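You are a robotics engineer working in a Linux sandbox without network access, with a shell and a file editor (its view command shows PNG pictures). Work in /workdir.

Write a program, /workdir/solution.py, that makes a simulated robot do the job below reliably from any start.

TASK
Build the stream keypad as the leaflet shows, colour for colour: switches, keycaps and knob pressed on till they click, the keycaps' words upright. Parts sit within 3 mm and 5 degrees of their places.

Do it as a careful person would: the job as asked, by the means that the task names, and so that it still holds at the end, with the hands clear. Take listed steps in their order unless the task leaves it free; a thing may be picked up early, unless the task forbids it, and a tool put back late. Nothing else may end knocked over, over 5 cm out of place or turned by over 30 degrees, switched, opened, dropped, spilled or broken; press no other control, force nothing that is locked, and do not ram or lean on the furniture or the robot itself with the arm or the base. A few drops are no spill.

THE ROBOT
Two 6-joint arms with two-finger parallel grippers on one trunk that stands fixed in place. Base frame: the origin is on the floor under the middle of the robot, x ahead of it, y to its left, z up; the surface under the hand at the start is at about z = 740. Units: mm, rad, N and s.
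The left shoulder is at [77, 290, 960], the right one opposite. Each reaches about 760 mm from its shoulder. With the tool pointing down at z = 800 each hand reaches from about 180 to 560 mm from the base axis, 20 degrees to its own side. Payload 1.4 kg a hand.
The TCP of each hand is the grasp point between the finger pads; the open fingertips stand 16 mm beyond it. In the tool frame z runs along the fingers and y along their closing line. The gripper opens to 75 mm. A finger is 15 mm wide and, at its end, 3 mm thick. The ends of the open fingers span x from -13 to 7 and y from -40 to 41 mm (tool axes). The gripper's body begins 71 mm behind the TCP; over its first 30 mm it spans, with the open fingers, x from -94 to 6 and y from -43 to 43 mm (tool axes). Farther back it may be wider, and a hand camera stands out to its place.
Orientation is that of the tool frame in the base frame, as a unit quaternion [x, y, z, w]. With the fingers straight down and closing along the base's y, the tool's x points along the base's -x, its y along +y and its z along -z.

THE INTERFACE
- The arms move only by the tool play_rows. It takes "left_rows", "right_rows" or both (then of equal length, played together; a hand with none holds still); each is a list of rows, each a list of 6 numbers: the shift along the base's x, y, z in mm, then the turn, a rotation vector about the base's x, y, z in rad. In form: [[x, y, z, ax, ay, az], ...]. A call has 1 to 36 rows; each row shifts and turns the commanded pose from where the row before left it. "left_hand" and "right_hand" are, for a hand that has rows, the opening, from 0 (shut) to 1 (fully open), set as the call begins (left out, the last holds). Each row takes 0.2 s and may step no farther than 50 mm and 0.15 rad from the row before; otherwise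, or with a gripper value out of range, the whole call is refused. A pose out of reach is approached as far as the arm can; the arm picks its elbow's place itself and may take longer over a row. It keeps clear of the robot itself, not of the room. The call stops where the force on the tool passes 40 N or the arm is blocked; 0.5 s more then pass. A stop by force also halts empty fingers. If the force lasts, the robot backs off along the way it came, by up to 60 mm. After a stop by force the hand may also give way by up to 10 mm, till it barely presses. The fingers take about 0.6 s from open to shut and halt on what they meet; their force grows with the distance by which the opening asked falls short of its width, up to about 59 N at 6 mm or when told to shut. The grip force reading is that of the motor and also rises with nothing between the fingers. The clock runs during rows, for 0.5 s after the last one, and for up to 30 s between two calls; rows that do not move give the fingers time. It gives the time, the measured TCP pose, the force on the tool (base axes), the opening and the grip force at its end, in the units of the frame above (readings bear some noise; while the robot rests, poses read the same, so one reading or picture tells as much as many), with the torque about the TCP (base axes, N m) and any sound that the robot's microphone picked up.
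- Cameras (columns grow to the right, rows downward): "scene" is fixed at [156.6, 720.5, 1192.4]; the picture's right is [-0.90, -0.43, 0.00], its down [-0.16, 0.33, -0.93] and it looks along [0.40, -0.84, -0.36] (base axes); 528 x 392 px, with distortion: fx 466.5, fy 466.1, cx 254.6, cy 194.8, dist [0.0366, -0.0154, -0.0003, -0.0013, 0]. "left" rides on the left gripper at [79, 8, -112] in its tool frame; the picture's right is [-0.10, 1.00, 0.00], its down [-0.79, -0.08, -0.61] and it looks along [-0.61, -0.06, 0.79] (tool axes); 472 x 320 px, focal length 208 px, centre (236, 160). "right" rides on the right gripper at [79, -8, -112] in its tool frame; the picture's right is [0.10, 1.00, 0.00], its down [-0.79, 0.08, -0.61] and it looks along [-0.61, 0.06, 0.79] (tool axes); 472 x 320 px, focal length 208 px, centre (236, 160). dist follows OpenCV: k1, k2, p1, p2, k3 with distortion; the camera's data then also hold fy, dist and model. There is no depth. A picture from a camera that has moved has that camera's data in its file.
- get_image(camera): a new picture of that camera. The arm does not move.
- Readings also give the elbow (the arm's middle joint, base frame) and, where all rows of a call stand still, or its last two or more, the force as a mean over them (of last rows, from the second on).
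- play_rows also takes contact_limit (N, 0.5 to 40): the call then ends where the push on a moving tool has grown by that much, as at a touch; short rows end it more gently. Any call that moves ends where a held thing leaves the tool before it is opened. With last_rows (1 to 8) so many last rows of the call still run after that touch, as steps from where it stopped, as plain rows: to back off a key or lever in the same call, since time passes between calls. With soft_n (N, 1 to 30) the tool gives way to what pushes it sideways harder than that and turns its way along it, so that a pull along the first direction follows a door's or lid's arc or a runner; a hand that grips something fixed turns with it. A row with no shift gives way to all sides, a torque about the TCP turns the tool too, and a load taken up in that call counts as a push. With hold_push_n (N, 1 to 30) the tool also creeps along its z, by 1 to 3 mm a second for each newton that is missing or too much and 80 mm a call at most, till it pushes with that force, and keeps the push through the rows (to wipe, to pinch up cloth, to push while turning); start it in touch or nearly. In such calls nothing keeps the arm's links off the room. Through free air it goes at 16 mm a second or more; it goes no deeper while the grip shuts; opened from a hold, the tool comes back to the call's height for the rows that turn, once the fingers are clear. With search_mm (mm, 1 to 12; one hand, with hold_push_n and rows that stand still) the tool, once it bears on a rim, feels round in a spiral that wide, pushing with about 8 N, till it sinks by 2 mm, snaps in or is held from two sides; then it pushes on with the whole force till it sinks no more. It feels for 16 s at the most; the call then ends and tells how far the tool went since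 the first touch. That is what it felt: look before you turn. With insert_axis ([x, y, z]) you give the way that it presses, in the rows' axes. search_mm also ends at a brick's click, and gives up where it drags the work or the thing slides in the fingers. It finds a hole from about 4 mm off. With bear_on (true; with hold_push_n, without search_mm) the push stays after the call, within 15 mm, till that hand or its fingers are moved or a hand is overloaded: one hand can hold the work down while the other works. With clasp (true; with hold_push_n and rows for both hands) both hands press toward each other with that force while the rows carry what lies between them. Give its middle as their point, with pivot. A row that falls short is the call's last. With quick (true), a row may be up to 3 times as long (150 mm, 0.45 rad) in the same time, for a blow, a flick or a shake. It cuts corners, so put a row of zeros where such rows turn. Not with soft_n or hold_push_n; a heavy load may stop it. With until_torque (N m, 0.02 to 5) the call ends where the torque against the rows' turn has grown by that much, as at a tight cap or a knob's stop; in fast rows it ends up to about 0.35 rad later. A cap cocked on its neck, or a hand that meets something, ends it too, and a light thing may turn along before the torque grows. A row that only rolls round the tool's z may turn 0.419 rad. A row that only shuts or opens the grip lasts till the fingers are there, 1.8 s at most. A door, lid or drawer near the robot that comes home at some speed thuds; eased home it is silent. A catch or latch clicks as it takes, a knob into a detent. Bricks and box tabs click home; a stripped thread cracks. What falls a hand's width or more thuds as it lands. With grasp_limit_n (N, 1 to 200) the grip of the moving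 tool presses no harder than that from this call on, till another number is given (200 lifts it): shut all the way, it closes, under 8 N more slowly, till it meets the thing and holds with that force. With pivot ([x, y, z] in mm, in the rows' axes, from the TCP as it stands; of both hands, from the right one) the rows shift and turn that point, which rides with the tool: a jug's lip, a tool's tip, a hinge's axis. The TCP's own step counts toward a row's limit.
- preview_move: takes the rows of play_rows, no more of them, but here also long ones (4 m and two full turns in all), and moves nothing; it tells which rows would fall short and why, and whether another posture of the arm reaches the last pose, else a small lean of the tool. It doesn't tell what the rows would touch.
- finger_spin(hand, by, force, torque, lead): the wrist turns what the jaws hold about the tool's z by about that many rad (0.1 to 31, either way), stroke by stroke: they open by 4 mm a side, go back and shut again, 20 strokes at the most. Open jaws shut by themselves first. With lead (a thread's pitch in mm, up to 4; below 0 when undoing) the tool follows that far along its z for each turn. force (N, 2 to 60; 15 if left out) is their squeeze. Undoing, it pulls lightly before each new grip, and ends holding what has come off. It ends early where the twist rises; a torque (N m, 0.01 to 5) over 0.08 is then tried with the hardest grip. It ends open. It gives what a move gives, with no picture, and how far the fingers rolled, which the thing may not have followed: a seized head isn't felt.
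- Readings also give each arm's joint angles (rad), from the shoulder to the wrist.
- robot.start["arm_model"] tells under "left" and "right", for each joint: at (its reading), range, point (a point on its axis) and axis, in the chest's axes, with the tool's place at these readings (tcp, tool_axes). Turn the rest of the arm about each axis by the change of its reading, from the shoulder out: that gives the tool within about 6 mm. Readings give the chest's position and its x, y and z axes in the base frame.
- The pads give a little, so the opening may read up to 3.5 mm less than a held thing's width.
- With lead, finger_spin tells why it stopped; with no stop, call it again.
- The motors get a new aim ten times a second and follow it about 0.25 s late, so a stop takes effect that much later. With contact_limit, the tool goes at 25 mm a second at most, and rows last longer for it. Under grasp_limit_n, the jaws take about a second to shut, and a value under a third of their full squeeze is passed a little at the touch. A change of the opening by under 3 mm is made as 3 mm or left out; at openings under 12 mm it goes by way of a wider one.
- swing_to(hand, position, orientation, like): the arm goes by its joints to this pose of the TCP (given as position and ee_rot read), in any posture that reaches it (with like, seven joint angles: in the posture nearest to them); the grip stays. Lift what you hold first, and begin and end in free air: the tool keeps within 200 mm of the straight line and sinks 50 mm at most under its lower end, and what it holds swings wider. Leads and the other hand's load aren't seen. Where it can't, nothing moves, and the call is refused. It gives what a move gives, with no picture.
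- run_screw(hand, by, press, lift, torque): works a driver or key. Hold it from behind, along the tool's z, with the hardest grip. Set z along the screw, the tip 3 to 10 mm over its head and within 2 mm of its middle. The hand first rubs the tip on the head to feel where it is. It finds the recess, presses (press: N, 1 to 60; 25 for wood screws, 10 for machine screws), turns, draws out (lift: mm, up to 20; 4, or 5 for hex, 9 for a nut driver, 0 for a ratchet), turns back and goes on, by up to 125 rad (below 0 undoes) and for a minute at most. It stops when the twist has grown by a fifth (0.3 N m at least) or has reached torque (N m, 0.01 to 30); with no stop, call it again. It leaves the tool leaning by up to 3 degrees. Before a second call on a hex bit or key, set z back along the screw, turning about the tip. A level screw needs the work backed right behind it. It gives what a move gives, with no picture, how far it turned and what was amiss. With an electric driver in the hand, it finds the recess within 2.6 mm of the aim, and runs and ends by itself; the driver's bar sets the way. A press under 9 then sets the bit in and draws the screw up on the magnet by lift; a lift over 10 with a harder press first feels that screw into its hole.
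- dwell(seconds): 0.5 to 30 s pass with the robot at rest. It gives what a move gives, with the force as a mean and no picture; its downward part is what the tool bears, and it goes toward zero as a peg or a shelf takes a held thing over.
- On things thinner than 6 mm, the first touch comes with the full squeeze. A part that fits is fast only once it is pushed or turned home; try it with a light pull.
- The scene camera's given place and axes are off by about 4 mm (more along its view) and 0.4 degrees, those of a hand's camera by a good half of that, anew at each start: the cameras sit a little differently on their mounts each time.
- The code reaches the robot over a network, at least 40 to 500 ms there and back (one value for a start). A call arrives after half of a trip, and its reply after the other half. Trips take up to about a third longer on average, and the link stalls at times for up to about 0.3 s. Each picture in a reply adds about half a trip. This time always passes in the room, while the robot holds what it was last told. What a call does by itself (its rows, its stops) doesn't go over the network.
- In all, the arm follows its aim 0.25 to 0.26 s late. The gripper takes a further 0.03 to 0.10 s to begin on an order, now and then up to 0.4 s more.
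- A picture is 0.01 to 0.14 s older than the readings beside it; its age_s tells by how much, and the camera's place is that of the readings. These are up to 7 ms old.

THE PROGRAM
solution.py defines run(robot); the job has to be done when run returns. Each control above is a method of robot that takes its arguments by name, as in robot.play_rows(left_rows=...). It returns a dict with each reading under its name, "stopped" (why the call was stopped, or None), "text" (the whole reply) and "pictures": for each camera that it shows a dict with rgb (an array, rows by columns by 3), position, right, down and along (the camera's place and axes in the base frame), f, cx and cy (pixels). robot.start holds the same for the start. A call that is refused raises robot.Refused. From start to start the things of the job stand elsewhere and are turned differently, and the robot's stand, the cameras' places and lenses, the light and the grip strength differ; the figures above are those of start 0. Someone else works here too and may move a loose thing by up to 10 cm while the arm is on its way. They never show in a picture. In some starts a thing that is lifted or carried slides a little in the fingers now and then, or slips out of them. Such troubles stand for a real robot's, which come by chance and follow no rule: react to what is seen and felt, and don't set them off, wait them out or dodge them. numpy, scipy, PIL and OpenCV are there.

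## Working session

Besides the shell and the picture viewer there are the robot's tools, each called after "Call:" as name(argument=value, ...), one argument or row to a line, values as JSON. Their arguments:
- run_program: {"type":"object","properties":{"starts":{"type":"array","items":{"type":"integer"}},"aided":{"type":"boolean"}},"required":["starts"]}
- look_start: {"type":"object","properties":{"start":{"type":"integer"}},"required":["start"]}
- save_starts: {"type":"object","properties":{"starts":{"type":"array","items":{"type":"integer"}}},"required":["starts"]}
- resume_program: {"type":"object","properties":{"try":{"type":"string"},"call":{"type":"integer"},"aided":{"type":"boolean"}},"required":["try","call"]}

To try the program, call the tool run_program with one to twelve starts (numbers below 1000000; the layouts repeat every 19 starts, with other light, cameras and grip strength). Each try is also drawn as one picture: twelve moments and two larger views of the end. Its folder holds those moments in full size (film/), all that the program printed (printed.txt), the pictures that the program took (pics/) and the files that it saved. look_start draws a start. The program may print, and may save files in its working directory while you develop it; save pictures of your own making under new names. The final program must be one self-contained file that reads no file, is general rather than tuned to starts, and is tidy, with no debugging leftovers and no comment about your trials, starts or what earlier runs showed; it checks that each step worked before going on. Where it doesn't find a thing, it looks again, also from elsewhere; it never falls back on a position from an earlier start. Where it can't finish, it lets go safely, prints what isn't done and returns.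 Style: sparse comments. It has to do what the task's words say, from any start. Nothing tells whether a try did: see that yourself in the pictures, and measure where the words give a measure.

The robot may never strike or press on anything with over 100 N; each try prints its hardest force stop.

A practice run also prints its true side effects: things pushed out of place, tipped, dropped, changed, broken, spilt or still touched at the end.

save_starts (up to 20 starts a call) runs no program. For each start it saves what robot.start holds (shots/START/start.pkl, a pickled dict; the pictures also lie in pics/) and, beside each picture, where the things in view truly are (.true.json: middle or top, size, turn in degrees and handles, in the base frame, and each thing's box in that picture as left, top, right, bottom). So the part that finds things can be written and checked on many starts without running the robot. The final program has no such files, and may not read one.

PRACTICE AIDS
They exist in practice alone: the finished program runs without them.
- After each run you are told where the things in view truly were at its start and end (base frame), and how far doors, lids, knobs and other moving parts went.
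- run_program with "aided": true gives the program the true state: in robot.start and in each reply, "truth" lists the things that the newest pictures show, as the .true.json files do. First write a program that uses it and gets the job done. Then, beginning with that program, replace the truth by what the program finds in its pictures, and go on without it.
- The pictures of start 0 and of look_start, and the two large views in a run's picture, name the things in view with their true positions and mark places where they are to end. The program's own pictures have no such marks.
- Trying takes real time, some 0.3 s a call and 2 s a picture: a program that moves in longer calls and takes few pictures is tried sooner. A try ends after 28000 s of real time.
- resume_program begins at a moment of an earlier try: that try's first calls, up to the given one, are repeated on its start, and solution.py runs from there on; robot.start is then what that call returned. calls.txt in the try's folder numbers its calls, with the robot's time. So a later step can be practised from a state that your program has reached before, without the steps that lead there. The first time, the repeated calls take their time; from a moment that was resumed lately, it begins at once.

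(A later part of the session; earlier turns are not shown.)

Call:
run_program(
  starts=[0,12,2,11],
  aided=true,
)

```text
start 0: the program ran to its end; ended at 1698 s after 779 calls; force stops 0; side effects: none; picture: runs/047_start0/film.png
truly, at the start (base frame, mm): keypad case middle [627.0, -20.0, 766.0], turned -90.0 degrees; switch plate middle [717.0, -20.0, 759.0], turned -90.0 degrees; keypad switch middle [530.0, -266.0, 757.0], turned -91.0 degrees; stream keycap middle [416.0, 138.0, 745.0], turned 162.0 degrees; keypad switch middle [377.0, 92.0, 748.0], turned 156.0 degrees; stream keycap middle [450.0, -149.0, 745.0], turned -4.0 degrees; keypad switch middle [447.0, 61.0, 747.0], turned 177.0 degrees; stream keycap middle [383.0, -72.0, 745.0], turned 47.0 degrees; keypad switch middle [475.0, -227.0, 757.0], turned 63.0 degrees; stream keycap middle [419.0, -207.0, 745.0], turned -124.0 degrees; keypad switch middle [494.0, -17.0, 757.0], turned -85.0 degrees; stream keycap middle [457.0, 214.0, 752.0], turned 47.0 degrees; keypad switch middle [418.0, 1.0, 748.0], turned -61.0 degrees; stream keycap middle [536.0, 167.0, 754.0], turned -118.0 degrees; volume knob middle [367.0, -153.0, 748.0], turned -178.0 degrees; keypad work board middle [622.0, -20.0, 748.0], turned -90.0 degrees
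truly, at the end (base frame, mm): keypad case middle [526.0, -19.0, 766.0], turned -88.0 degrees; switch plate middle [525.0, -2.0, 771.0], turned -88.0 degrees; keypad switch middle [523.0, 58.0, 777.0], turned -89.0 degrees; stream keycap middle [523.0, 58.0, 787.0], turned -89.0 degrees; keypad switch middle [524.0, 34.0, 777.0], turned -179.0 degrees; stream keycap middle [524.0, 34.0, 787.0], turned -88.0 degrees; keypad switch middle [525.0, 10.0, 777.0], turned -88.0 degrees; stream keycap middle [525.0, 10.0, 787.0], turned -88.0 degrees; keypad switch middle [525.0, -14.0, 777.0], turned 91.0 degrees; stream keycap middle [525.0, -14.0, 787.0], turned -89.0 degrees; keypad switch middle [526.0, -38.0, 777.0], turned -88.0 degrees; stream keycap middle [526.0, -38.0, 787.0], turned -89.0 degrees; keypad switch middle [527.0, -62.0, 777.0], turned -88.0 degrees; stream keycap middle [527.0, -62.0, 787.0], turned -89.0 degrees; volume knob middle [528.0, -107.0, 780.0], turned 164.0 degrees; teal t-shirt middle [652.0, 420.0, 751.0], its own corners (two of the hem, then the upper outer ends) [[495.0, 374.0, 749.0], [495.0, 466.0, 750.0], [597.0, 520.0, 750.0], [597.0, 319.0, 750.0]], the middle of its top edge [469.0, 420.0, 742.0], 28% lying open
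Trying again: the fingers do not get to their place
Trying again: the right arm does not reach [516.   3. 841.]

start 12: the program ran to its end; ended at 2345 s after 1034 calls; force stops 0; side effects: none; picture: runs/047_start12/film.png
truly, at the start (base frame, mm): keypad case middle [627.0, 30.0, 766.0], turned -90.0 degrees; switch plate middle [717.0, 30.0, 759.0], turned -90.0 degrees; keypad switch middle [556.0, -171.0, 757.0], turned -177.0 degrees; stream keycap middle [342.0, 111.0, 745.0], turned -135.0 degrees; keypad switch middle [485.0, 225.0, 757.0], turned -136.0 degrees; stream keycap middle [449.0, -84.0, 745.0], turned -130.0 degrees; keypad switch middle [544.0, 227.0, 757.0], turned -66.0 degrees; stream keycap middle [478.0, 264.0, 754.0], turned -134.0 degrees; keypad switch middle [618.0, -227.0, 757.0], turned 83.0 degrees; stream keycap middle [448.0, -192.0, 745.0], turned -98.0 degrees; keypad switch middle [402.0, 88.0, 748.0], turned 83.0 degrees; stream keycap middle [393.0, 184.0, 745.0], turned 131.0 degrees; keypad switch middle [450.0, 136.0, 748.0], turned 135.0 degrees; stream keycap middle [372.0, 25.0, 745.0], turned 68.0 degrees; volume knob middle [541.0, -221.0, 757.0], turned -58.0 degrees; keypad work board middle [622.0, 30.0, 748.0], turned -90.0 degrees
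truly, at the end (base frame, mm): keypad case middle [525.0, -5.0, 766.0], turned -92.0 degrees; switch plate middle [525.0, 12.0, 771.0], turned -92.0 degrees; keypad switch middle [527.0, 72.0, 777.0], turned 178.0 degrees; stream keycap middle [527.0, 72.0, 787.0], turned -92.0 degrees; keypad switch middle [526.0, 48.0, 777.0], turned 179.0 degrees; stream keycap middle [447.0, 58.0, 748.0], turned -99.0 degrees; stream keycap middle [526.0, 24.0, 787.0], turned -92.0 degrees; stream keycap middle [525.0, 0.0, 787.0], turned -91.0 degrees; stream keycap middle [524.0, -24.0, 787.0], turned -92.0 degrees; keypad switch middle [523.0, -48.0, 777.0], turned 89.0 degrees; stream keycap middle [523.0, -48.0, 787.0], turned -92.0 degrees; volume knob middle [522.0, -93.0, 780.0], turned -140.0 degrees; teal t-shirt middle [652.0, 470.0, 751.0], its own corners (two of the hem, then the upper outer ends) [[495.0, 424.0, 749.0], [495.0, 516.0, 750.0], [597.0, 570.0, 750.0], [597.0, 369.0, 750.0]], the middle of its top edge [469.0, 470.0, 742.0], 28% lying open
Trying again: the right arm does not reach [519. -47. 834.]
Trying again: the right arm does not reach [519. -47. 834.]
Trying again: something slipped out of the left hand
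Trying again: the fingers missed the green keycap
Trying again: the fingers missed the green keycap

start 2: the program ran to its end; ended at 1897 s after 874 calls; force stops 0; side effects: none; picture: runs/047_start2/film.png
truly, at the start (base frame, mm): keypad case middle [627.0, 80.0, 766.0], turned -90.0 degrees; switch plate middle [717.0, 80.0, 759.0], turned -90.0 degrees; keypad switch middle [596.0, -167.0, 757.0], turned 50.0 degrees; stream keycap middle [428.0, 200.0, 745.0], turned -163.0 degrees; keypad switch middle [358.0, 62.0, 748.0], turned -147.0 degrees; stream keycap middle [418.0, -156.0, 745.0], turned -62.0 degrees; keypad switch middle [548.0, 308.0, 757.0], turned -30.0 degrees; stream keycap middle [550.0, 269.0, 754.0], turned 46.0 degrees; keypad switch middle [610.0, -124.0, 757.0], turned -152.0 degrees; stream keycap middle [608.0, -71.0, 754.0], turned -9.0 degrees; keypad switch middle [516.0, 78.0, 757.0], turned 0.0 degrees; stream keycap middle [489.0, 268.0, 754.0], turned -26.0 degrees; keypad switch middle [434.0, 39.0, 748.0], turned -45.0 degrees; stream keycap middle [453.0, 108.0, 751.0], turned -119.0 degrees; volume knob middle [492.0, -145.0, 757.0], turned 112.0 degrees; keypad work board middle [622.0, 80.0, 748.0], turned -90.0 degrees
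truly, at the end (base frame, mm): keypad case middle [523.0, 60.0, 766.0], turned -91.0 degrees; switch plate middle [523.0, 77.0, 771.0], turned -91.0 degrees; keypad switch middle [524.0, 137.0, 777.0], turned 89.0 degrees; stream keycap middle [524.0, 137.0, 787.0], turned -93.0 degrees; keypad switch middle [524.0, 113.0, 777.0], turned -91.0 degrees; stream keycap middle [524.0, 113.0, 787.0], turned -82.0 degrees; keypad switch middle [524.0, 89.0, 777.0], turned 0.0 degrees; stream keycap middle [524.0, 89.0, 787.0], turned -91.0 degrees; keypad switch middle [523.0, 65.0, 777.0], turned 179.0 degrees; stream keycap middle [523.0, 65.0, 787.0], turned -91.0 degrees; keypad switch middle [523.0, 41.0, 777.0], turned -1.0 degrees; stream keycap middle [523.0, 41.0, 787.0], turned -91.0 degrees; keypad switch middle [523.0, 17.0, 777.0], turned -1.0 degrees; stream keycap middle [523.0, 17.0, 787.0], turned -91.0 degrees; volume knob middle [522.0, -28.0, 780.0], turned 125.0 degrees
Trying again: the left arm does not reach [525.  64. 845.]

start 11: the program ran to its end; ended at 222 s after 98 calls; force stops 0; side effects: none; picture: runs/047_start11/film.png
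truly, at the start (base frame, mm): keypad case middle [637.0, -21.0, 766.0], turned 89.0 degrees; switch plate middle [717.0, 30.0, 759.0], turned -90.0 degrees; keypad switch middle [515.0, -174.0, 757.0], turned -145.0 degrees; stream keycap middle [450.0, 42.0, 749.0], turned 10.0 degrees; keypad switch middle [539.0, 167.0, 757.0], turned -104.0 degrees; stream keycap middle [364.0, -74.0, 745.0], turned -43.0 degrees; keypad switch middle [360.0, 108.0, 748.0], turned 27.0 degrees; stream keycap middle [421.0, -22.0, 745.0], turned 20.0 degrees; keypad switch middle [626.0, -218.0, 757.0], turned 29.0 degrees; stream keycap middle [412.0, -142.0, 745.0], turned 33.0 degrees; keypad switch middle [405.0, 139.0, 748.0], turned 180.0 degrees; stream keycap middle [342.0, 155.0, 745.0], turned -141.0 degrees; keypad switch middle [562.0, 243.0, 757.0], turned -99.0 degrees; stream keycap middle [494.0, 237.0, 754.0], turned -170.0 degrees; volume knob middle [504.0, -218.0, 757.0], turned -58.0 degrees; keypad work board middle [622.0, 30.0, 748.0], turned -90.0 degrees
truly, at the end (base frame, mm): keypad case middle [523.0, 28.0, 766.0], turned 91.0 degrees; switch plate middle [716.0, 30.0, 759.0], turned -90.0 degrees; keypad switch middle [515.0, -174.0, 757.0], turned -145.0 degrees; stream keycap middle [446.0, 41.0, 745.0], turned 8.0 degrees; keypad switch middle [539.0, 168.0, 757.0], turned -104.0 degrees; stream keycap middle [364.0, -74.0, 745.0], turned -43.0 degrees; keypad switch middle [360.0, 108.0, 748.0], turned 27.0 degrees; stream keycap middle [421.0, -22.0, 745.0], turned 20.0 degrees; keypad switch middle [626.0, -218.0, 757.0], turned 29.0 degrees; stream keycap middle [412.0, -142.0, 745.0], turned 33.0 degrees; keypad switch middle [405.0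, 139.0, 748.0], turned 180.0 degrees; stream keycap middle [342.0, 155.0, 745.0], turned -141.0 degrees; keypad switch middle [562.0, 243.0, 757.0], turned -99.0 degrees; stream keycap middle [494.0, 237.0, 754.0], turned -170.0 degrees; volume knob middle [503.0, -218.0, 757.0], turned -58.0 degrees; keypad work board middle [622.0, 30.0, 748.0], turned -90.0 degrees
Trying again: the left hand missed its post on the case
Trying again: the plate is no longer where it was
Trying again: the left arm does not reach [665.  15. 843.]
Trying again: the left arm does not reach [665.  15. 843.]
Trying again: the left arm does not reach [710.  87. 883.]
Trying again: the left arm does not reach [665.  15. 843.]
Trying again: the left arm does not reach [703.  90. 877.]
Trying again: the left arm does not reach [707.  89. 886.]
Trying again: the left arm does not reach [702.  91. 871.]
Trying again: the left arm does not reach [702.  91. 871.]
Trying again: the left arm does not reach [702.  91. 871.]
```

```bash
cd /workdir; grep -h "MOUNTED\|NO CLICK\|TROUBLE\|STOP" runs/047_start0/out.txt runs/047_start2/out.txt runs/047_start12/out.txt | cut -c1-200; echo; sed -n 14,200p runs/047_start11/out.txt | cut -c1-220
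```

```text
173 MOUNTED red switch ['snap'] TRUE du 0 dv 1 h 0 yaw -1 tilt 0
231 MOUNTED yellow switch ['snap'] TRUE du 0 dv 1 h 0 yaw -91 tilt 0
323 MOUNTED blue switch ['snap'] TRUE du 1 dv 1 h 0 yaw 0 tilt 0
362 MOUNTED green switch ['snap'] TRUE du 1 dv 0 h 0 yaw 179 tilt 0
404 MOUNTED purple switch ['snap'] TRUE du 1 dv 0 h 0 yaw 0 tilt 0
438 MOUNTED orange switch ['snap'] TRUE du 1 dv 0 h 0 yaw 0 tilt 0
476 MOUNTED white keycap ['snap'] TRUE du 0 dv 1 h 12 yaw -1 tilt 0
498 TROUBLE the fingers do not get to their place ['    arm.reach(p, R, 2.2)', '    raise Trouble("the fingers do not get to their place")']
563 MOUNTED green keycap ['snap'] TRUE du 0 dv 1 h 12 yaw 0 tilt 0
578 TROUBLE the right arm does not reach [516.   3. 841.] ['    pace, start, end = 18 if arm.hold else 45, arm.q, arm.joints(p, R, arm.seed(p))', '    raise Trouble("the %s arm does not reach %s" % (s
618 MOUNTED orange keycap ['snap'] TRUE du 1 dv 1 h 12 yaw 0 tilt 0
648 MOUNTED red keycap ['snap'] TRUE du 1 dv 0 h 12 yaw -1 tilt 0
708 MOUNTED blue keycap ['snap'] TRUE du 1 dv 0 h 12 yaw -1 tilt 0
742 MOUNTED yellow keycap ['snap'] TRUE du 1 dv -1 h 12 yaw -1 tilt 0
777 MOUNTED teal knob ['snap'] TRUE du 0 dv -1 h 2 yaw -108 tilt 0
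218 MOUNTED red switch ['snap'] TRUE du 0 dv -0 h 0 yaw -180 tilt 0
250 MOUNTED yellow switch ['snap'] TRUE du 0 dv 0 h 0 yaw 0 tilt 0
305 MOUNTED blue switch ['snap'] TRUE du 1 dv -1 h 0 yaw 91 tilt 0
338 MOUNTED green switch ['snap'] TRUE du 1 dv -0 h 0 yaw -90 tilt 0
389 MOUNTED purple switch ['snap'] TRUE du 0 dv 0 h 0 yaw 90 tilt 0
437 MOUNTED orange switch ['snap'] TRUE du 1 dv -0 h 0 yaw 90 tilt 0
467 MOUNTED white keycap ['snap'] TRUE du 0 dv -0 h 12 yaw -2 tilt 0
499 STOP right stopped in row 6 (right hand): the arm was blocked; the commanded pose is now the measured one [-0.8 -0.4 20.4]
517 MOUNTED green keycap ['snap'] TRUE du 0 dv 0 h 12 yaw 9 tilt 0
573 MOUNTED orange keycap ['snap'] TRUE du 1 dv -1 h 12 yaw 0 tilt 0
605 TROUBLE the left arm does not reach [525.  64. 845.] ['    pace, start, end = 18 if arm.hold else 45, arm.q, arm.joints(p, R, arm.seed(p))', '    raise Trouble("the %s arm does not reach %s" % (se
621 MOUNTED red keycap ['snap'] TRUE du 1 dv -0 h 12 yaw 0 tilt 0
665 MOUNTED blue keycap ['snap'] TRUE du 0 dv 0 h 12 yaw 0 tilt 0
712 STOP left stopped in row 6 (left hand): the arm was blocked (hand on something outside); the commanded pose is now the measured one [-1.6  0.2 27.6]
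732 STOP left stopped in row 6 (left hand): the arm was blocked (hand on something outside); the commanded pose is now the measured one [-0.9 -0.2 27.6]
748 STOP left stopped in row 5 (left hand): the arm was blocked (hand on something outside); the commanded pose is now the measured one [-0.3 -0.2  4.8]
750 NO CLICK yellow keycap [] TRUE du 4 dv -56 h -21 yaw 66 tilt 100
837 MOUNTED yellow keycap ['snap'] TRUE du 0 dv 1 h 12 yaw 0 tilt 0
872 MOUNTED teal knob ['snap'] TRUE du 0 dv 1 h 2 yaw -144 tilt 0
159 MOUNTED red switch ['snap'] TRUE du 0 dv 0 h 0 yaw -90 tilt 0
207 MOUNTED yellow switch ['snap'] TRUE du 0 dv 0 h 0 yaw -89 tilt 0
238 MOUNTED blue switch ['snap'] TRUE du 0 dv -0 h 0 yaw 0 tilt 0
279 MOUNTED green switch ['snap'] TRUE du 0 dv 1 h 0 yaw -179 tilt 0
322 MOUNTED purple switch ['snap'] TRUE du 0 dv 1 h 0 yaw 89 tilt 0
360 TROUBLE the right arm does not reach [519. -47. 834.] ['    pace, start, end = 18 if arm.hold else 45, arm.q, arm.joints(p, R, arm.seed(p))', '    raise Trouble("the %s arm does not reach %s" % (s
363 TROUBLE the right arm does not reach [519. -47. 834.] ['    pace, start, end = 18 if arm.hold else 45, arm.q, arm.joints(p, R, arm.seed(p))', '    raise Trouble("the %s arm does not reach %s" % (s
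378 MOUNTED orange switch ['snap'] TRUE du 1 dv -0 h 0 yaw -179 tilt 0
408 MOUNTED white keycap ['snap'] TRUE du 0 dv -1 h 12 yaw 0 tilt 0
425 STOP left stopped in row 23 (left hand): the held thing left the tool; the commanded pose is now the measured one [-0.4 -0.8  1.9]
425 TROUBLE something slipped out of the left hand ['    return all(self.answer(self.robot.play_rows(**{self.name + "_rows": rows[i:i + 36]}, **options))', '    raise Trouble("something slipped out of
642 TROUBLE the fingers missed the green keycap ['    arm, direct = self.take(part, True)', '    raise Trouble("the fingers missed the %s" % part)']
769 TROUBLE the fingers missed the green keycap ['    arm, direct = self.take(part, True)', '    raise Trouble("the fingers missed the %s" % part)']
802 MOUNTED orange keycap ['snap'] TRUE du 0 dv -0 h 12 yaw 0 tilt 0
853 MOUNTED red keycap ['snap'] TRUE du 1 dv -0 h 12 yaw 1 tilt 0
929 MOUNTED blue keycap ['snap'] TRUE du 1 dv -0 h 12 yaw 0 tilt 0
997 MOUNTED yellow keycap ['snap'] TRUE du 1 dv -0 h 12 yaw 0 tilt 0
1032 MOUNTED teal knob ['snap'] TRUE du 0 dv 0 h 2 yaw -48 tilt 0

22   noted blue [341. 150.   0.] 0.76
22   noted purple [404. 132.   0.] 0.83
22 CKPT start 22 cpu 9
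22 case goal [512.2  18.7   1.5] from [632.6 -35.3   1.5] []
25   noted teal [ 503. -261.    0.] 0.56
25 post grip left cost 0.3 [631.5  55.9 788. ] lean 36
25 post grip right cost 0.7 [ 624.4 -129.6  786.6] lean 30
29   hover 18 [-0.3  0.1 -3.5] [-0.4 -0.7  1.6]
31   hover 12 [-0.   0.6 -1.1] [-1.1  0.   1.5]
33   hover 12 [-0.  -0.1  0.3] [ 0.8 -0.6  1.6]
34   at part [ 0.1 -0.1 -0. ] [-0.7  0.3  1.4]
35 post 11.5 [-0.2 -0.2 -1.7] [ 1.  -0.9  3.8]
35 TROUBLE the left hand missed its post on the case ['    self.drag_case(goal)', '    raise Trouble("the %s hand missed its post on the case" % arm.name)']
38 case goal [510.8  20.8   1.5] from [631.2 -33.1   1.5] []
40 post grip left cost 0.3 [631.3  56.1 788. ] lean 36
40 post grip right cost 0.7 [ 624.  -129.4  786.6] lean 30
44   hover 18 [-0.6 -2.  -0.7] [-1.4  0.4  2. ]
46   hover 12 [-1.2 -0.3 -1.9] [-1.8  0.6  2.6]
48   hover 12 [1.  0.3 1.5] [-0.4  0.2  1.5]
50   hover 12 [ 0.2 -0.5  0.5] [ 0.  -0.6  2.3]
51   at part [-0.2 -0.2  0.5] [ 0.4 -0.1  1.6]
52 post 5.5 [ 0.  -0.3 -0.6] [ 0.2 -0.6  4.1]
57   hover 18 [ 0.2 -0.9 -0.5] [0.3 1.  0.9]
59   hover 12 [-1.6 -0.3 -2.6] [-1.9 -0.3  1.5]
61   hover 12 [1.6 0.9 2.8] [0.1 0.7 1.3]
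63   hover 12 [ 0.1 -0.3 -1.3] [0.8 0.3 1.4]
64   at part [-0.4 -0.4  0.1] [0.  0.4 2.4]
65 post 4.3 [-0.3 -0.8 -0.3] [-2.9 -0.4  2.7]
66 dragged [-112.7   53.8    1.9] [(5.5, array([ 5.9, -2.1, -4.3]), array([ 6.2, -2.4,  0.3])), (4.3, array([ 5. ,  1.1, -1.2]), array([ 7.6, -0.4,  2.5]))]
75 after drag [516.8  18.9   1.6] [615.2  16.9  -1.6] [([523.0, 28.0, 766.0], 91.0, 0)] [([622.0, 30.0, 748.0], -90.0, 0)]
78 after drag [517.3  19.5   1.6] [615.6  17.6  -1.6] [([523.0, 28.0, 766.0], 91.0, 0)] [([622.0, 30.0, 748.0], -90.0, 0)]
78 CKPT near 78 cpu 12
78 plate grip left cost 5.3 False lean 53
82   refit {'board': (88, 25), 'case': (0, 0)}
82   refitted {'board': (89, 33), 'case': (0, 0)}
82   plate 0.08 [ 1.3 -3.2  0. ] [ 0.   0.  -0.4] {'board': (89, 33), 'case': (0, 0)}
82 TROUBLE the plate is no longer where it was ['    seen(self.bench.look(arm, (8, 5, 3, 2)))', '    raise Trouble("the plate is no longer where it was")']
85 TROUBLE the left arm does not reach [665.  15. 843.] ['    pace, start, end = 18 if arm.hold else 45, arm.q, arm.joints(p, R, arm.seed(p))', '    raise Trouble("the %s arm does not reach %s" % (self.name, np.round(p))
88 TROUBLE the left arm does not reach [665.  15. 843.] ['    pace, start, end = 18 if arm.hold else 45, arm.q, arm.joints(p, R, arm.seed(p))', '    raise Trouble("the %s arm does not reach %s" % (self.name, np.round(p))
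89 TROUBLE the left arm does not reach [710.  87. 883.] ['    path.append(self.joints(p0 + t * (p - p0), rot(t * w) @ R0, path[-1]))', '    raise Trouble("the %s arm does not reach %s" % (self.name, np.round(p)))']
92 TROUBLE the left arm does not reach [665.  15. 843.] ['    pace, start, end = 18 if arm.hold else 45, arm.q, arm.joints(p, R, arm.seed(p))', '    raise Trouble("the %s arm does not reach %s" % (self.name, np.round(p))
93 TROUBLE the left arm does not reach [703.  90. 877.] ['    path.append(self.joints(p0 + t * (p - p0), rot(t * w) @ R0, path[-1]))', '    raise Trouble("the %s arm does not reach %s" % (self.name, np.round(p)))']
94 TROUBLE the left arm does not reach [707.  89. 886.] ['    path.append(self.joints(p0 + t * (p - p0), rot(t * w) @ R0, path[-1]))', '    raise Trouble("the %s arm does not reach %s" % (self.name, np.round(p)))']
95 TROUBLE the left arm does not reach [702.  91. 871.] ['    path.append(self.joints(p0 + t * (p - p0), rot(t * w) @ R0, path[-1]))', '    raise Trouble("the %s arm does not reach %s" % (self.name, np.round(p)))']
96 TROUBLE the left arm does not reach [702.  91. 871.] ['    path.append(self.joints(p0 + t * (p - p0), rot(t * w) @ R0, path[-1]))', '    raise Trouble("the %s arm does not reach %s" % (self.name, np.round(p)))']
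97 TROUBLE the left arm does not reach [702.  91. 871.] ['    path.append(self.joints(p0 + t * (p - p0), rot(t * w) @ R0, path[-1]))', '    raise Trouble("the %s arm does not reach %s" % (self.name, np.round(p)))']
98 Traceback (most recent call last):
  File "solution.py", line 2052, in run
    main(SPY)
    ~~~~^^^^^
  File "solution.py", line 2058, in main
    Job(robot).build()
    ~~~~~~~~~~~~~~~~^^
  File "solution.py", line 1606, in build
    self.go_on()
    ~~~~~~~~~~^^
  File "solution.py", line 1621, in go_on
    bench.park(arm)
    ~~~~~~~~~~^^^^^
  File "solution.py", line 1085, in park
    self.travel(arm, np.array([260, arm.side * 380, 940.0]), tool_axes(0), alone=False)
    ~~~~~~~~~~~^^^^^^^^^^^^^^^^^^^^^^^^^^^^^^^^^^^^^^^^^^^^^^^^^^^^^^^^^^^^^^^^^^^^^^^^
  File "solution.py", line 1073, in travel
    arm.lift(20)
    ~~~~~~~~^^^^
  File "solution.py", line 447, in lift
    self.follow(self.line((p + rise * UP, R), step=step), **options)
                ~~~~~~~~~^^^^^^^^^^^^^^^^^^^^^^^^^^^^^^^
  File "solution.py", line 420, in line
    path.append(self.joints(p0 + t * (p - p0), rot(t * w) @ R0, path[-1]))
                ~~~~~~~~~~~^^^^^^^^^^^^^^^^^^^^^^^^^^^^^^^^^^^^^^^^^^^^^^
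  File "solution.py", line 348, in joints
    raise Trouble("the %s arm does not reach %s" % (self.name, np.round(p)))
<run_path>.Trouble: the left arm does not reach [702.  91. 871.]
```

View /workdir/runs/047_start0/film.png

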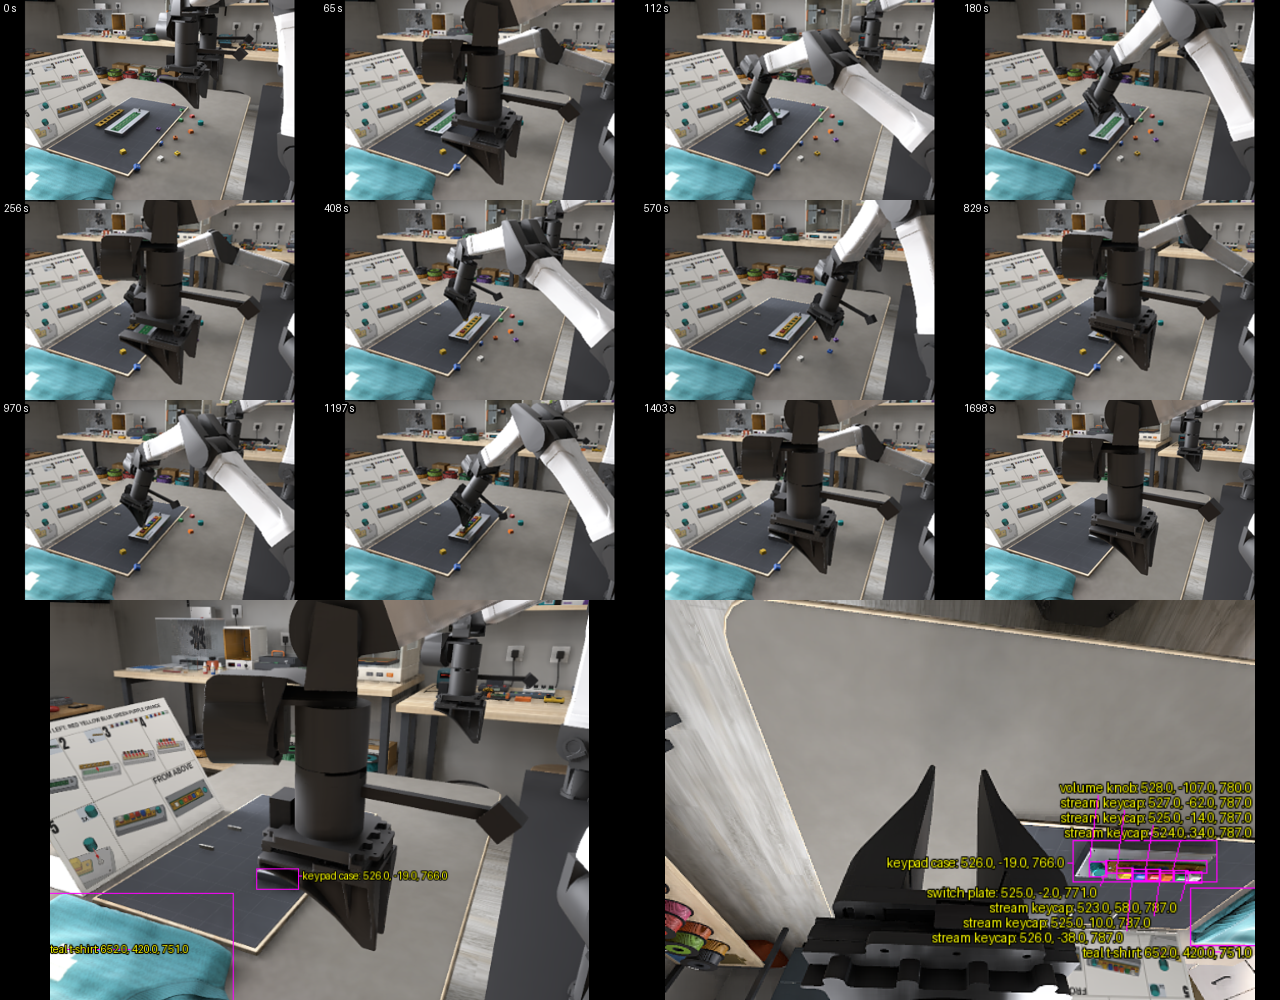

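```bash
cd /workdir && awk '$1>=468 && $1<=517' runs/047_start2/out.txt | cut -c1-200; echo; awk '$1>=666 && $1<=775' runs/047_start2/out.txt | cut -c1-200
```

```text
470   seen green keycap right [ 417.5 -156.3  740. ] areas [207.] gains [972.] margin 179 [ 2.3 -0.   0.2 -0. ] | ERR [1.8 0.3 0.5] dyaw -0 tilt 0/0
472   seen green keycap right [ 417.5 -156.4  740. ] areas [208. 314.] gains [ 984. 1050.] margin 214 [ 4.5  0.   0.4 -0. ] | ERR [1.3 0.3 0.5] dyaw 0 tilt 0/0
472   lost yellow [509.   -3.  774.1]
472   lost green [ 407. -141.  740.]
472 plan green keycap cost 2.5 right direct opening 27.5 hold [ 5.5 -0.  17.3] tool z [ 0.6  0.3 -0.8] yaw 28
474   track [ 0.5 -0.2  0. ] 1.0 area 113 gain 1044 [1.4 0.1 0.2 0. ] [(140, 108), (29, 28)] | ERR [1.8 0.2 0.5] dyaw 1 tilt 0/0
476   track [0.4 0.2 0. ] -1.1 area 102 gain 921 [1.2 0.  0.1 0. ] [(59, 49), (1, 1)] | ERR [2.2 0.4 0.5] dyaw 0 tilt 0/0
476   hover 24 [2.1 0.9 2.1] [-0.6  0.6  1.7]
478   track [0.3 0.  0. ] -0.2 area 91 gain 902 [0.8 0.1 0.1 0. ] [(37, 32), (0, 0)] | ERR [2.5 0.4 0.5] dyaw -0 tilt 0/0
478   hover 18 [1.4 0.3 1. ] [-0.7  1.2  2. ]
480   track [ 0.  -0.2  0. ] 1.2 area 94 gain 947 [0.8 0.1 0.1 0. ] [(37, 33), (0, 0)] | ERR [2.5 0.2 0.5] dyaw 1 tilt 0/0
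480   hover 18 [0.4 0.9 0.3] [0.2 0.5 1.8]
481   at part [0.5 0.3 0.8] [0.1 0.1 0.9]
482   gripped 16.7 [-0.5  0.6  2.3]
483   track [1.1 1.1 0. ] -0.3 area 80 gain 762 [0. 0. 0. 0.] [(6, 5), (0, 0)] | ERR [ 3.6  1.4 -0.5] dyaw -0 tilt 0/0
483   hold [ 5.5  0.1 18.4] planned [ 5.5 -0.  17.3] turn [0.4 0.3 0.3] {'board': (6, 5), 'case': (0, 0)}
483   lost green [ 419.7 -155.4  740. ]
489   hover 12 [-1.5 -0.3 -2.6] [-0.7  0.1  1. ]
491   hover 6 [-0.3 -1.5 -3.5] [ 0.3 -0.2  0.9]
493   hover 6 [-0.7  0.1 -0.1] [-0.5 -0.4  1.5]
494   landed [-0.3  0.2 14.9] [-0.1 -0.2  1.4]
496   refit {'board': (307, 136), 'case': (102, 24)}
496   refitted {'board': (311, 218), 'case': (101, 67)}
496   touch [0. 0.] [-0.1  1.  13.2] [-0.3  1.9 10.5] 16.7 {'board': (311, 218), 'case': (101, 67)} TRUE du 0 dv 0 h 13 yaw 1 tilt 1 []
497   press 7 [-0.7 -1.1  9. ] 16.7 []
498   press 13 [ 0.6  1.7 16.3] 16.7 []
499 STOP right stopped in row 6 (right hand): the arm was blocked; the commanded pose is now the measured one [-0.8 -0.4 20.4]
499   press 19 [-0.8 -0.4 20.4] 16.7 []
499   pressed [-1.3  0.3 14.9] TRUE du 0 dv 0 h 13 yaw 0 tilt 1
507   hover 12 [ 1.4  3.4 -1. ] [-0.2 -0.3  1.3]
509   hover 7 [ 1.2  1.4 -0.4] [0.2 0.  2.2]
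511   hover 7 [-0.5  0.4 -0.6] [ 0.4 -0.4  1.5]
513   press 8 [-1.7  0.4 10.6] 7.5 []
514   press 14 [-1.2  0.5 16.2] 7.5 []
515   press 20 [-2.5  0.7 22.4] 7.5 ['snap']
517 MOUNTED green keycap ['snap'] TRUE du 0 dv 0 h 12 yaw 9 tilt 0
517 CKPT greenkeycap 517 cpu 79

667   seen yellow keycap left [450.9 106.9 744.7] areas [506.] gains [1326.] margin 121 [ 1.4 -0.   0.2 -0. ] | ERR [0.3 0.7 0.3] dyaw 1 tilt 32/31
669   seen yellow keycap left [451.1 107.  744.7] areas [508. 385.] gains [1343.  909.] margin 94 [ 2.7 -0.   0.3 -0. ] | ERR [0.7 0.7 0.4] dyaw 1 tilt 32/31
669 plan yellow keycap cost 2.0 left direct opening 27.5 hold [-2.6 -0.  21.6] tool z [ 0.7 -0.4 -0.7] yaw -30
671   track [ 0.8 -0.9  0. ] -0.6 area 382 gain 1173 [ 1.4 -0.   0.1 -0. ] [(115, 101), (59, 32)] | ERR [1.7 0.2 0.4] dyaw 0 tilt 32/31
673   track [ 0.9 -0.3  0. ] 1.3 area 344 gain 1070 [ 1.2 -0.   0.2 -0. ] [(46, 39), (0, 0)] | ERR [ 2.6 -0.1  0.4] dyaw 2 tilt 32/31
673   hover 24 [ 3.2 -0.4  4.2] [-0.9 -0.6  1.9]
675   track [ 1.2 -0.6  0. ] -0.1 area 324 gain 1055 [ 1.1 -0.   0.1 -0. ] [(27, 23), (0, 0)] | ERR [ 3.7 -0.7  0.4] dyaw 1 tilt 32/31
675   hover 18 [ 1.1 -0.1  1.3] [-0.1 -1.6  2.3]
677   track [0.3 0.1 0. ] 1.4 area 332 gain 1050 [ 1.2 -0.   0.1 -0. ] [(29, 24), (0, 0)] | ERR [ 4.1 -0.6  0.4] dyaw 3 tilt 32/31
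677   hover 18 [ 0.2 -0.1  0.3] [-0.2 -0.8  1.9]
678   at part [-0.9  0.1 -1.1] [-0.2 -0.5  1.9]
679   gripped 16.9 [ 0.2 -0.6  2.1]
680   track [ 3.2 -1.9  0. ] -0.1 area 174 gain 850 [ 0.8 -0.   0.1 -0. ] [(0, 0), (0, 0)] | ERR [ 7.2 -2.5 -0.6] dyaw 2 tilt 32/32
680   hold [-5.4 -0.2 23.7] planned [-2.6 -0.  21.6] turn [ 0.1  0.1 -0.3] {'board': (0, 0), 'case': (0, 0)}
680   lost yellow [457.5 103.5 744.7]
686   hover 12 [-2.8 -0.4 -2.4] [ 0.6 -1.3  1.4]
688   hover 6 [-0.4  1.4 -0.4] [-0.1 -1.4  1.5]
690   hover 6 [-0.6 -0.3 -0.2] [-0.6 -0.3  1.7]
691   landed [ 0.1  0.1 14.6] [-0.8 -1.   1.4]
693   touch [0.  0.2] [-0.4 -0.4 12.8] [-4.8  2.4  7.9] 16.9 {'board': (283, 263), 'case': (107, 64)} TRUE du -0 dv -4 h 16 yaw 0 tilt 2 []
694   press 7 [ 0.9 -0.4  5.2] 16.9 []
695   press 13 [ 3.2 -2.1  9.2] 16.9 []
696   press 19 [ 2.4 -2.  15.1] 16.9 []
697   pressed [ 0.3 -1.7 15.5] TRUE du -1 dv -7 h 17 yaw 0 tilt 11
704   hover 12 [0.5 0.  1.8] [-0.1  0.4  1.3]
706   hover 7 [-0.2 -0.1 -0.2] [-0.9  0.2  1.3]
708   press 8 [-2.8  1.4  8.1] 5.7 []
709   press 14 [-3.9  1.9 13. ] 5.9 []
710   press 20 [-2.1  0.8 19.8] 5.9 []
711   press 25 [-2.2  0.9 24.1] 5.7 []
712 STOP left stopped in row 6 (left hand): the arm was blocked (hand on something outside); the commanded pose is now the measured one [-1.6  0.2 27.6]
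712   press 29 [-1.6  0.2 27.6] 5.7 []
718   hover 12 [ 1.2 -0.5  2.7] [ 0.1 -0.3  2.3]
720   refit {'board': (320, 62), 'case': (114, 2)}
720   refitted {'board': (316, 266), 'case': (112, 62)}
720   hover 7 [-2.7  1.3 -8.9] [-5.9  3.1  0.8]
722   hover 7 [ 1.4 -1.1  4. ] [ 0.  -0.8  2.7]
724   hover 7 [ 1.  -0.4  3.9] [-0.4 -0.1  1.3]
726   hover 7 [-0.5  1.5 -2.2] [-2.9  1.1  0.5]
728   press 8 [ 3.2 -2.7 10.2] 5.7 []
729   press 14 [-2.8  1.2 12.9] 5.7 []
730   press 20 [-2.1  0.8 19.4] 5.7 []
731   press 25 [-3.1  1.2 23.7] 5.7 []
732 STOP left stopped in row 6 (left hand): the arm was blocked (hand on something outside); the commanded pose is now the measured one [-0.9 -0.2 27.6]
732   press 29 [-0.9 -0.2 27.6] 5.7 []
738   hover 12 [ 1.5 -1.1  2.5] [ 0.  -0.6  2. ]
740   hover 7 [ 0.7 -0.2  1.5] [-0.7 -0.9  1.3]
742   hover 7 [-0.6  0.3 -0.8] [0.  0.1 1.8]
744   press 8 [-0.3 -0.6 10.5] 5.7 []
745   press 14 [-1.7  0.8 14.9] 5.7 []
746   press 20 [-3.5  1.6 20.4] 5.7 []
747   press 25 [-2.2  0.6 25.2] 5.7 []
748 STOP left stopped in row 5 (left hand): the arm was blocked (hand on something outside); the commanded pose is now the measured one [-0.3 -0.2  4.8]
748   press 29 [-0.3 -0.2  4.8] 5.7 []
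750 NO CLICK yellow keycap [] TRUE du 4 dv -56 h -21 yaw 66 tilt 100
750   search yellow [512.  21.   0.]
752   noted yellow [476.   9.   0.] 0.56
754   seen yellow keycap left [463.6   7.8 757.7] areas [432.] gains [1344.] margin 50 [0. 0. 0. 0.] | ERR [0.9 0.1 0.1] dyaw -177 tilt 97/100
756   seen yellow keycap left [464.2   7.2 757.7] areas [422. 353.] gains [1278.  988.] margin 81 [ 0.   0.1 -0.   0. ] | ERR [ 1.2 -0.5  0.1] dyaw 96 tilt 97/100
756 plan yellow keycap cost 11.6 right via rest opening 22.5 hold [3.4 0.  9.1] tool z [ 0.2  0.7 -0.7] yaw 71
759   track [-0.4  2.2  0. ] -4.2 area 398 gain 1037 [0. 0. 0. 0.] [(158, 103), (87, 47)] | ERR [1.3 1.5 0.1] dyaw 92 tilt 97/100
761   track [-0.   0.1  0. ] 2.7 area 353 gain 792 [0. 0. 0. 0.] [(62, 54), (53, 37)] | ERR [1.  1.7 0.1] dyaw 94 tilt 97/100
761   hover 24 [0.8 0.5 2.2] [-0.4  0.1  2.7]
763   track [0.1 0.  0. ] 0.6 area 330 gain 782 [0. 0. 0. 0.] [(32, 26), (24, 13)] | ERR [1.  1.7 0.1] dyaw 95 tilt 97/100
763   hover 18 [ 1.  -0.2  0. ] [-0.5  0.5  2.4]
765   track [0.2 0.2 0. ] 0.5 area 326 gain 711 [0. 0. 0. 0.] [(28, 25), (25, 14)] | ERR [1.2 2.  0.1] dyaw 95 tilt 97/100
765   hover 18 [0.5 0.3 0.5] [-0.8  0.3  1.2]
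766   at part [-0.2 -0.4 -0.2] [0.  1.  1.3]
767   gripped 17.2 [-0.   0.4  2.1]
768   track [1.8 2.  0. ] -0.0 area 229 gain 761 [0. 0. 0. 0.] [(19, 15), (0, 0)] | ERR [3.  3.9 0.1] dyaw 95 tilt 97/100
768   hold [ 1.7  0.  11. ] planned [3.4 0.  9.1] turn [0.  0.1 0.1] {'board': (19, 15), 'case': (0, 0)}
768   lost yellow [465.9  11.8 757.7]
769 put [347.1   9.5 757.3] tool z [-0.4  0.6 -0.7] part z [-0.6  0.8 -0.1]
773   put at [-0.5 -0.3  0.4] [ 0.1 -0.8  2.6]
```

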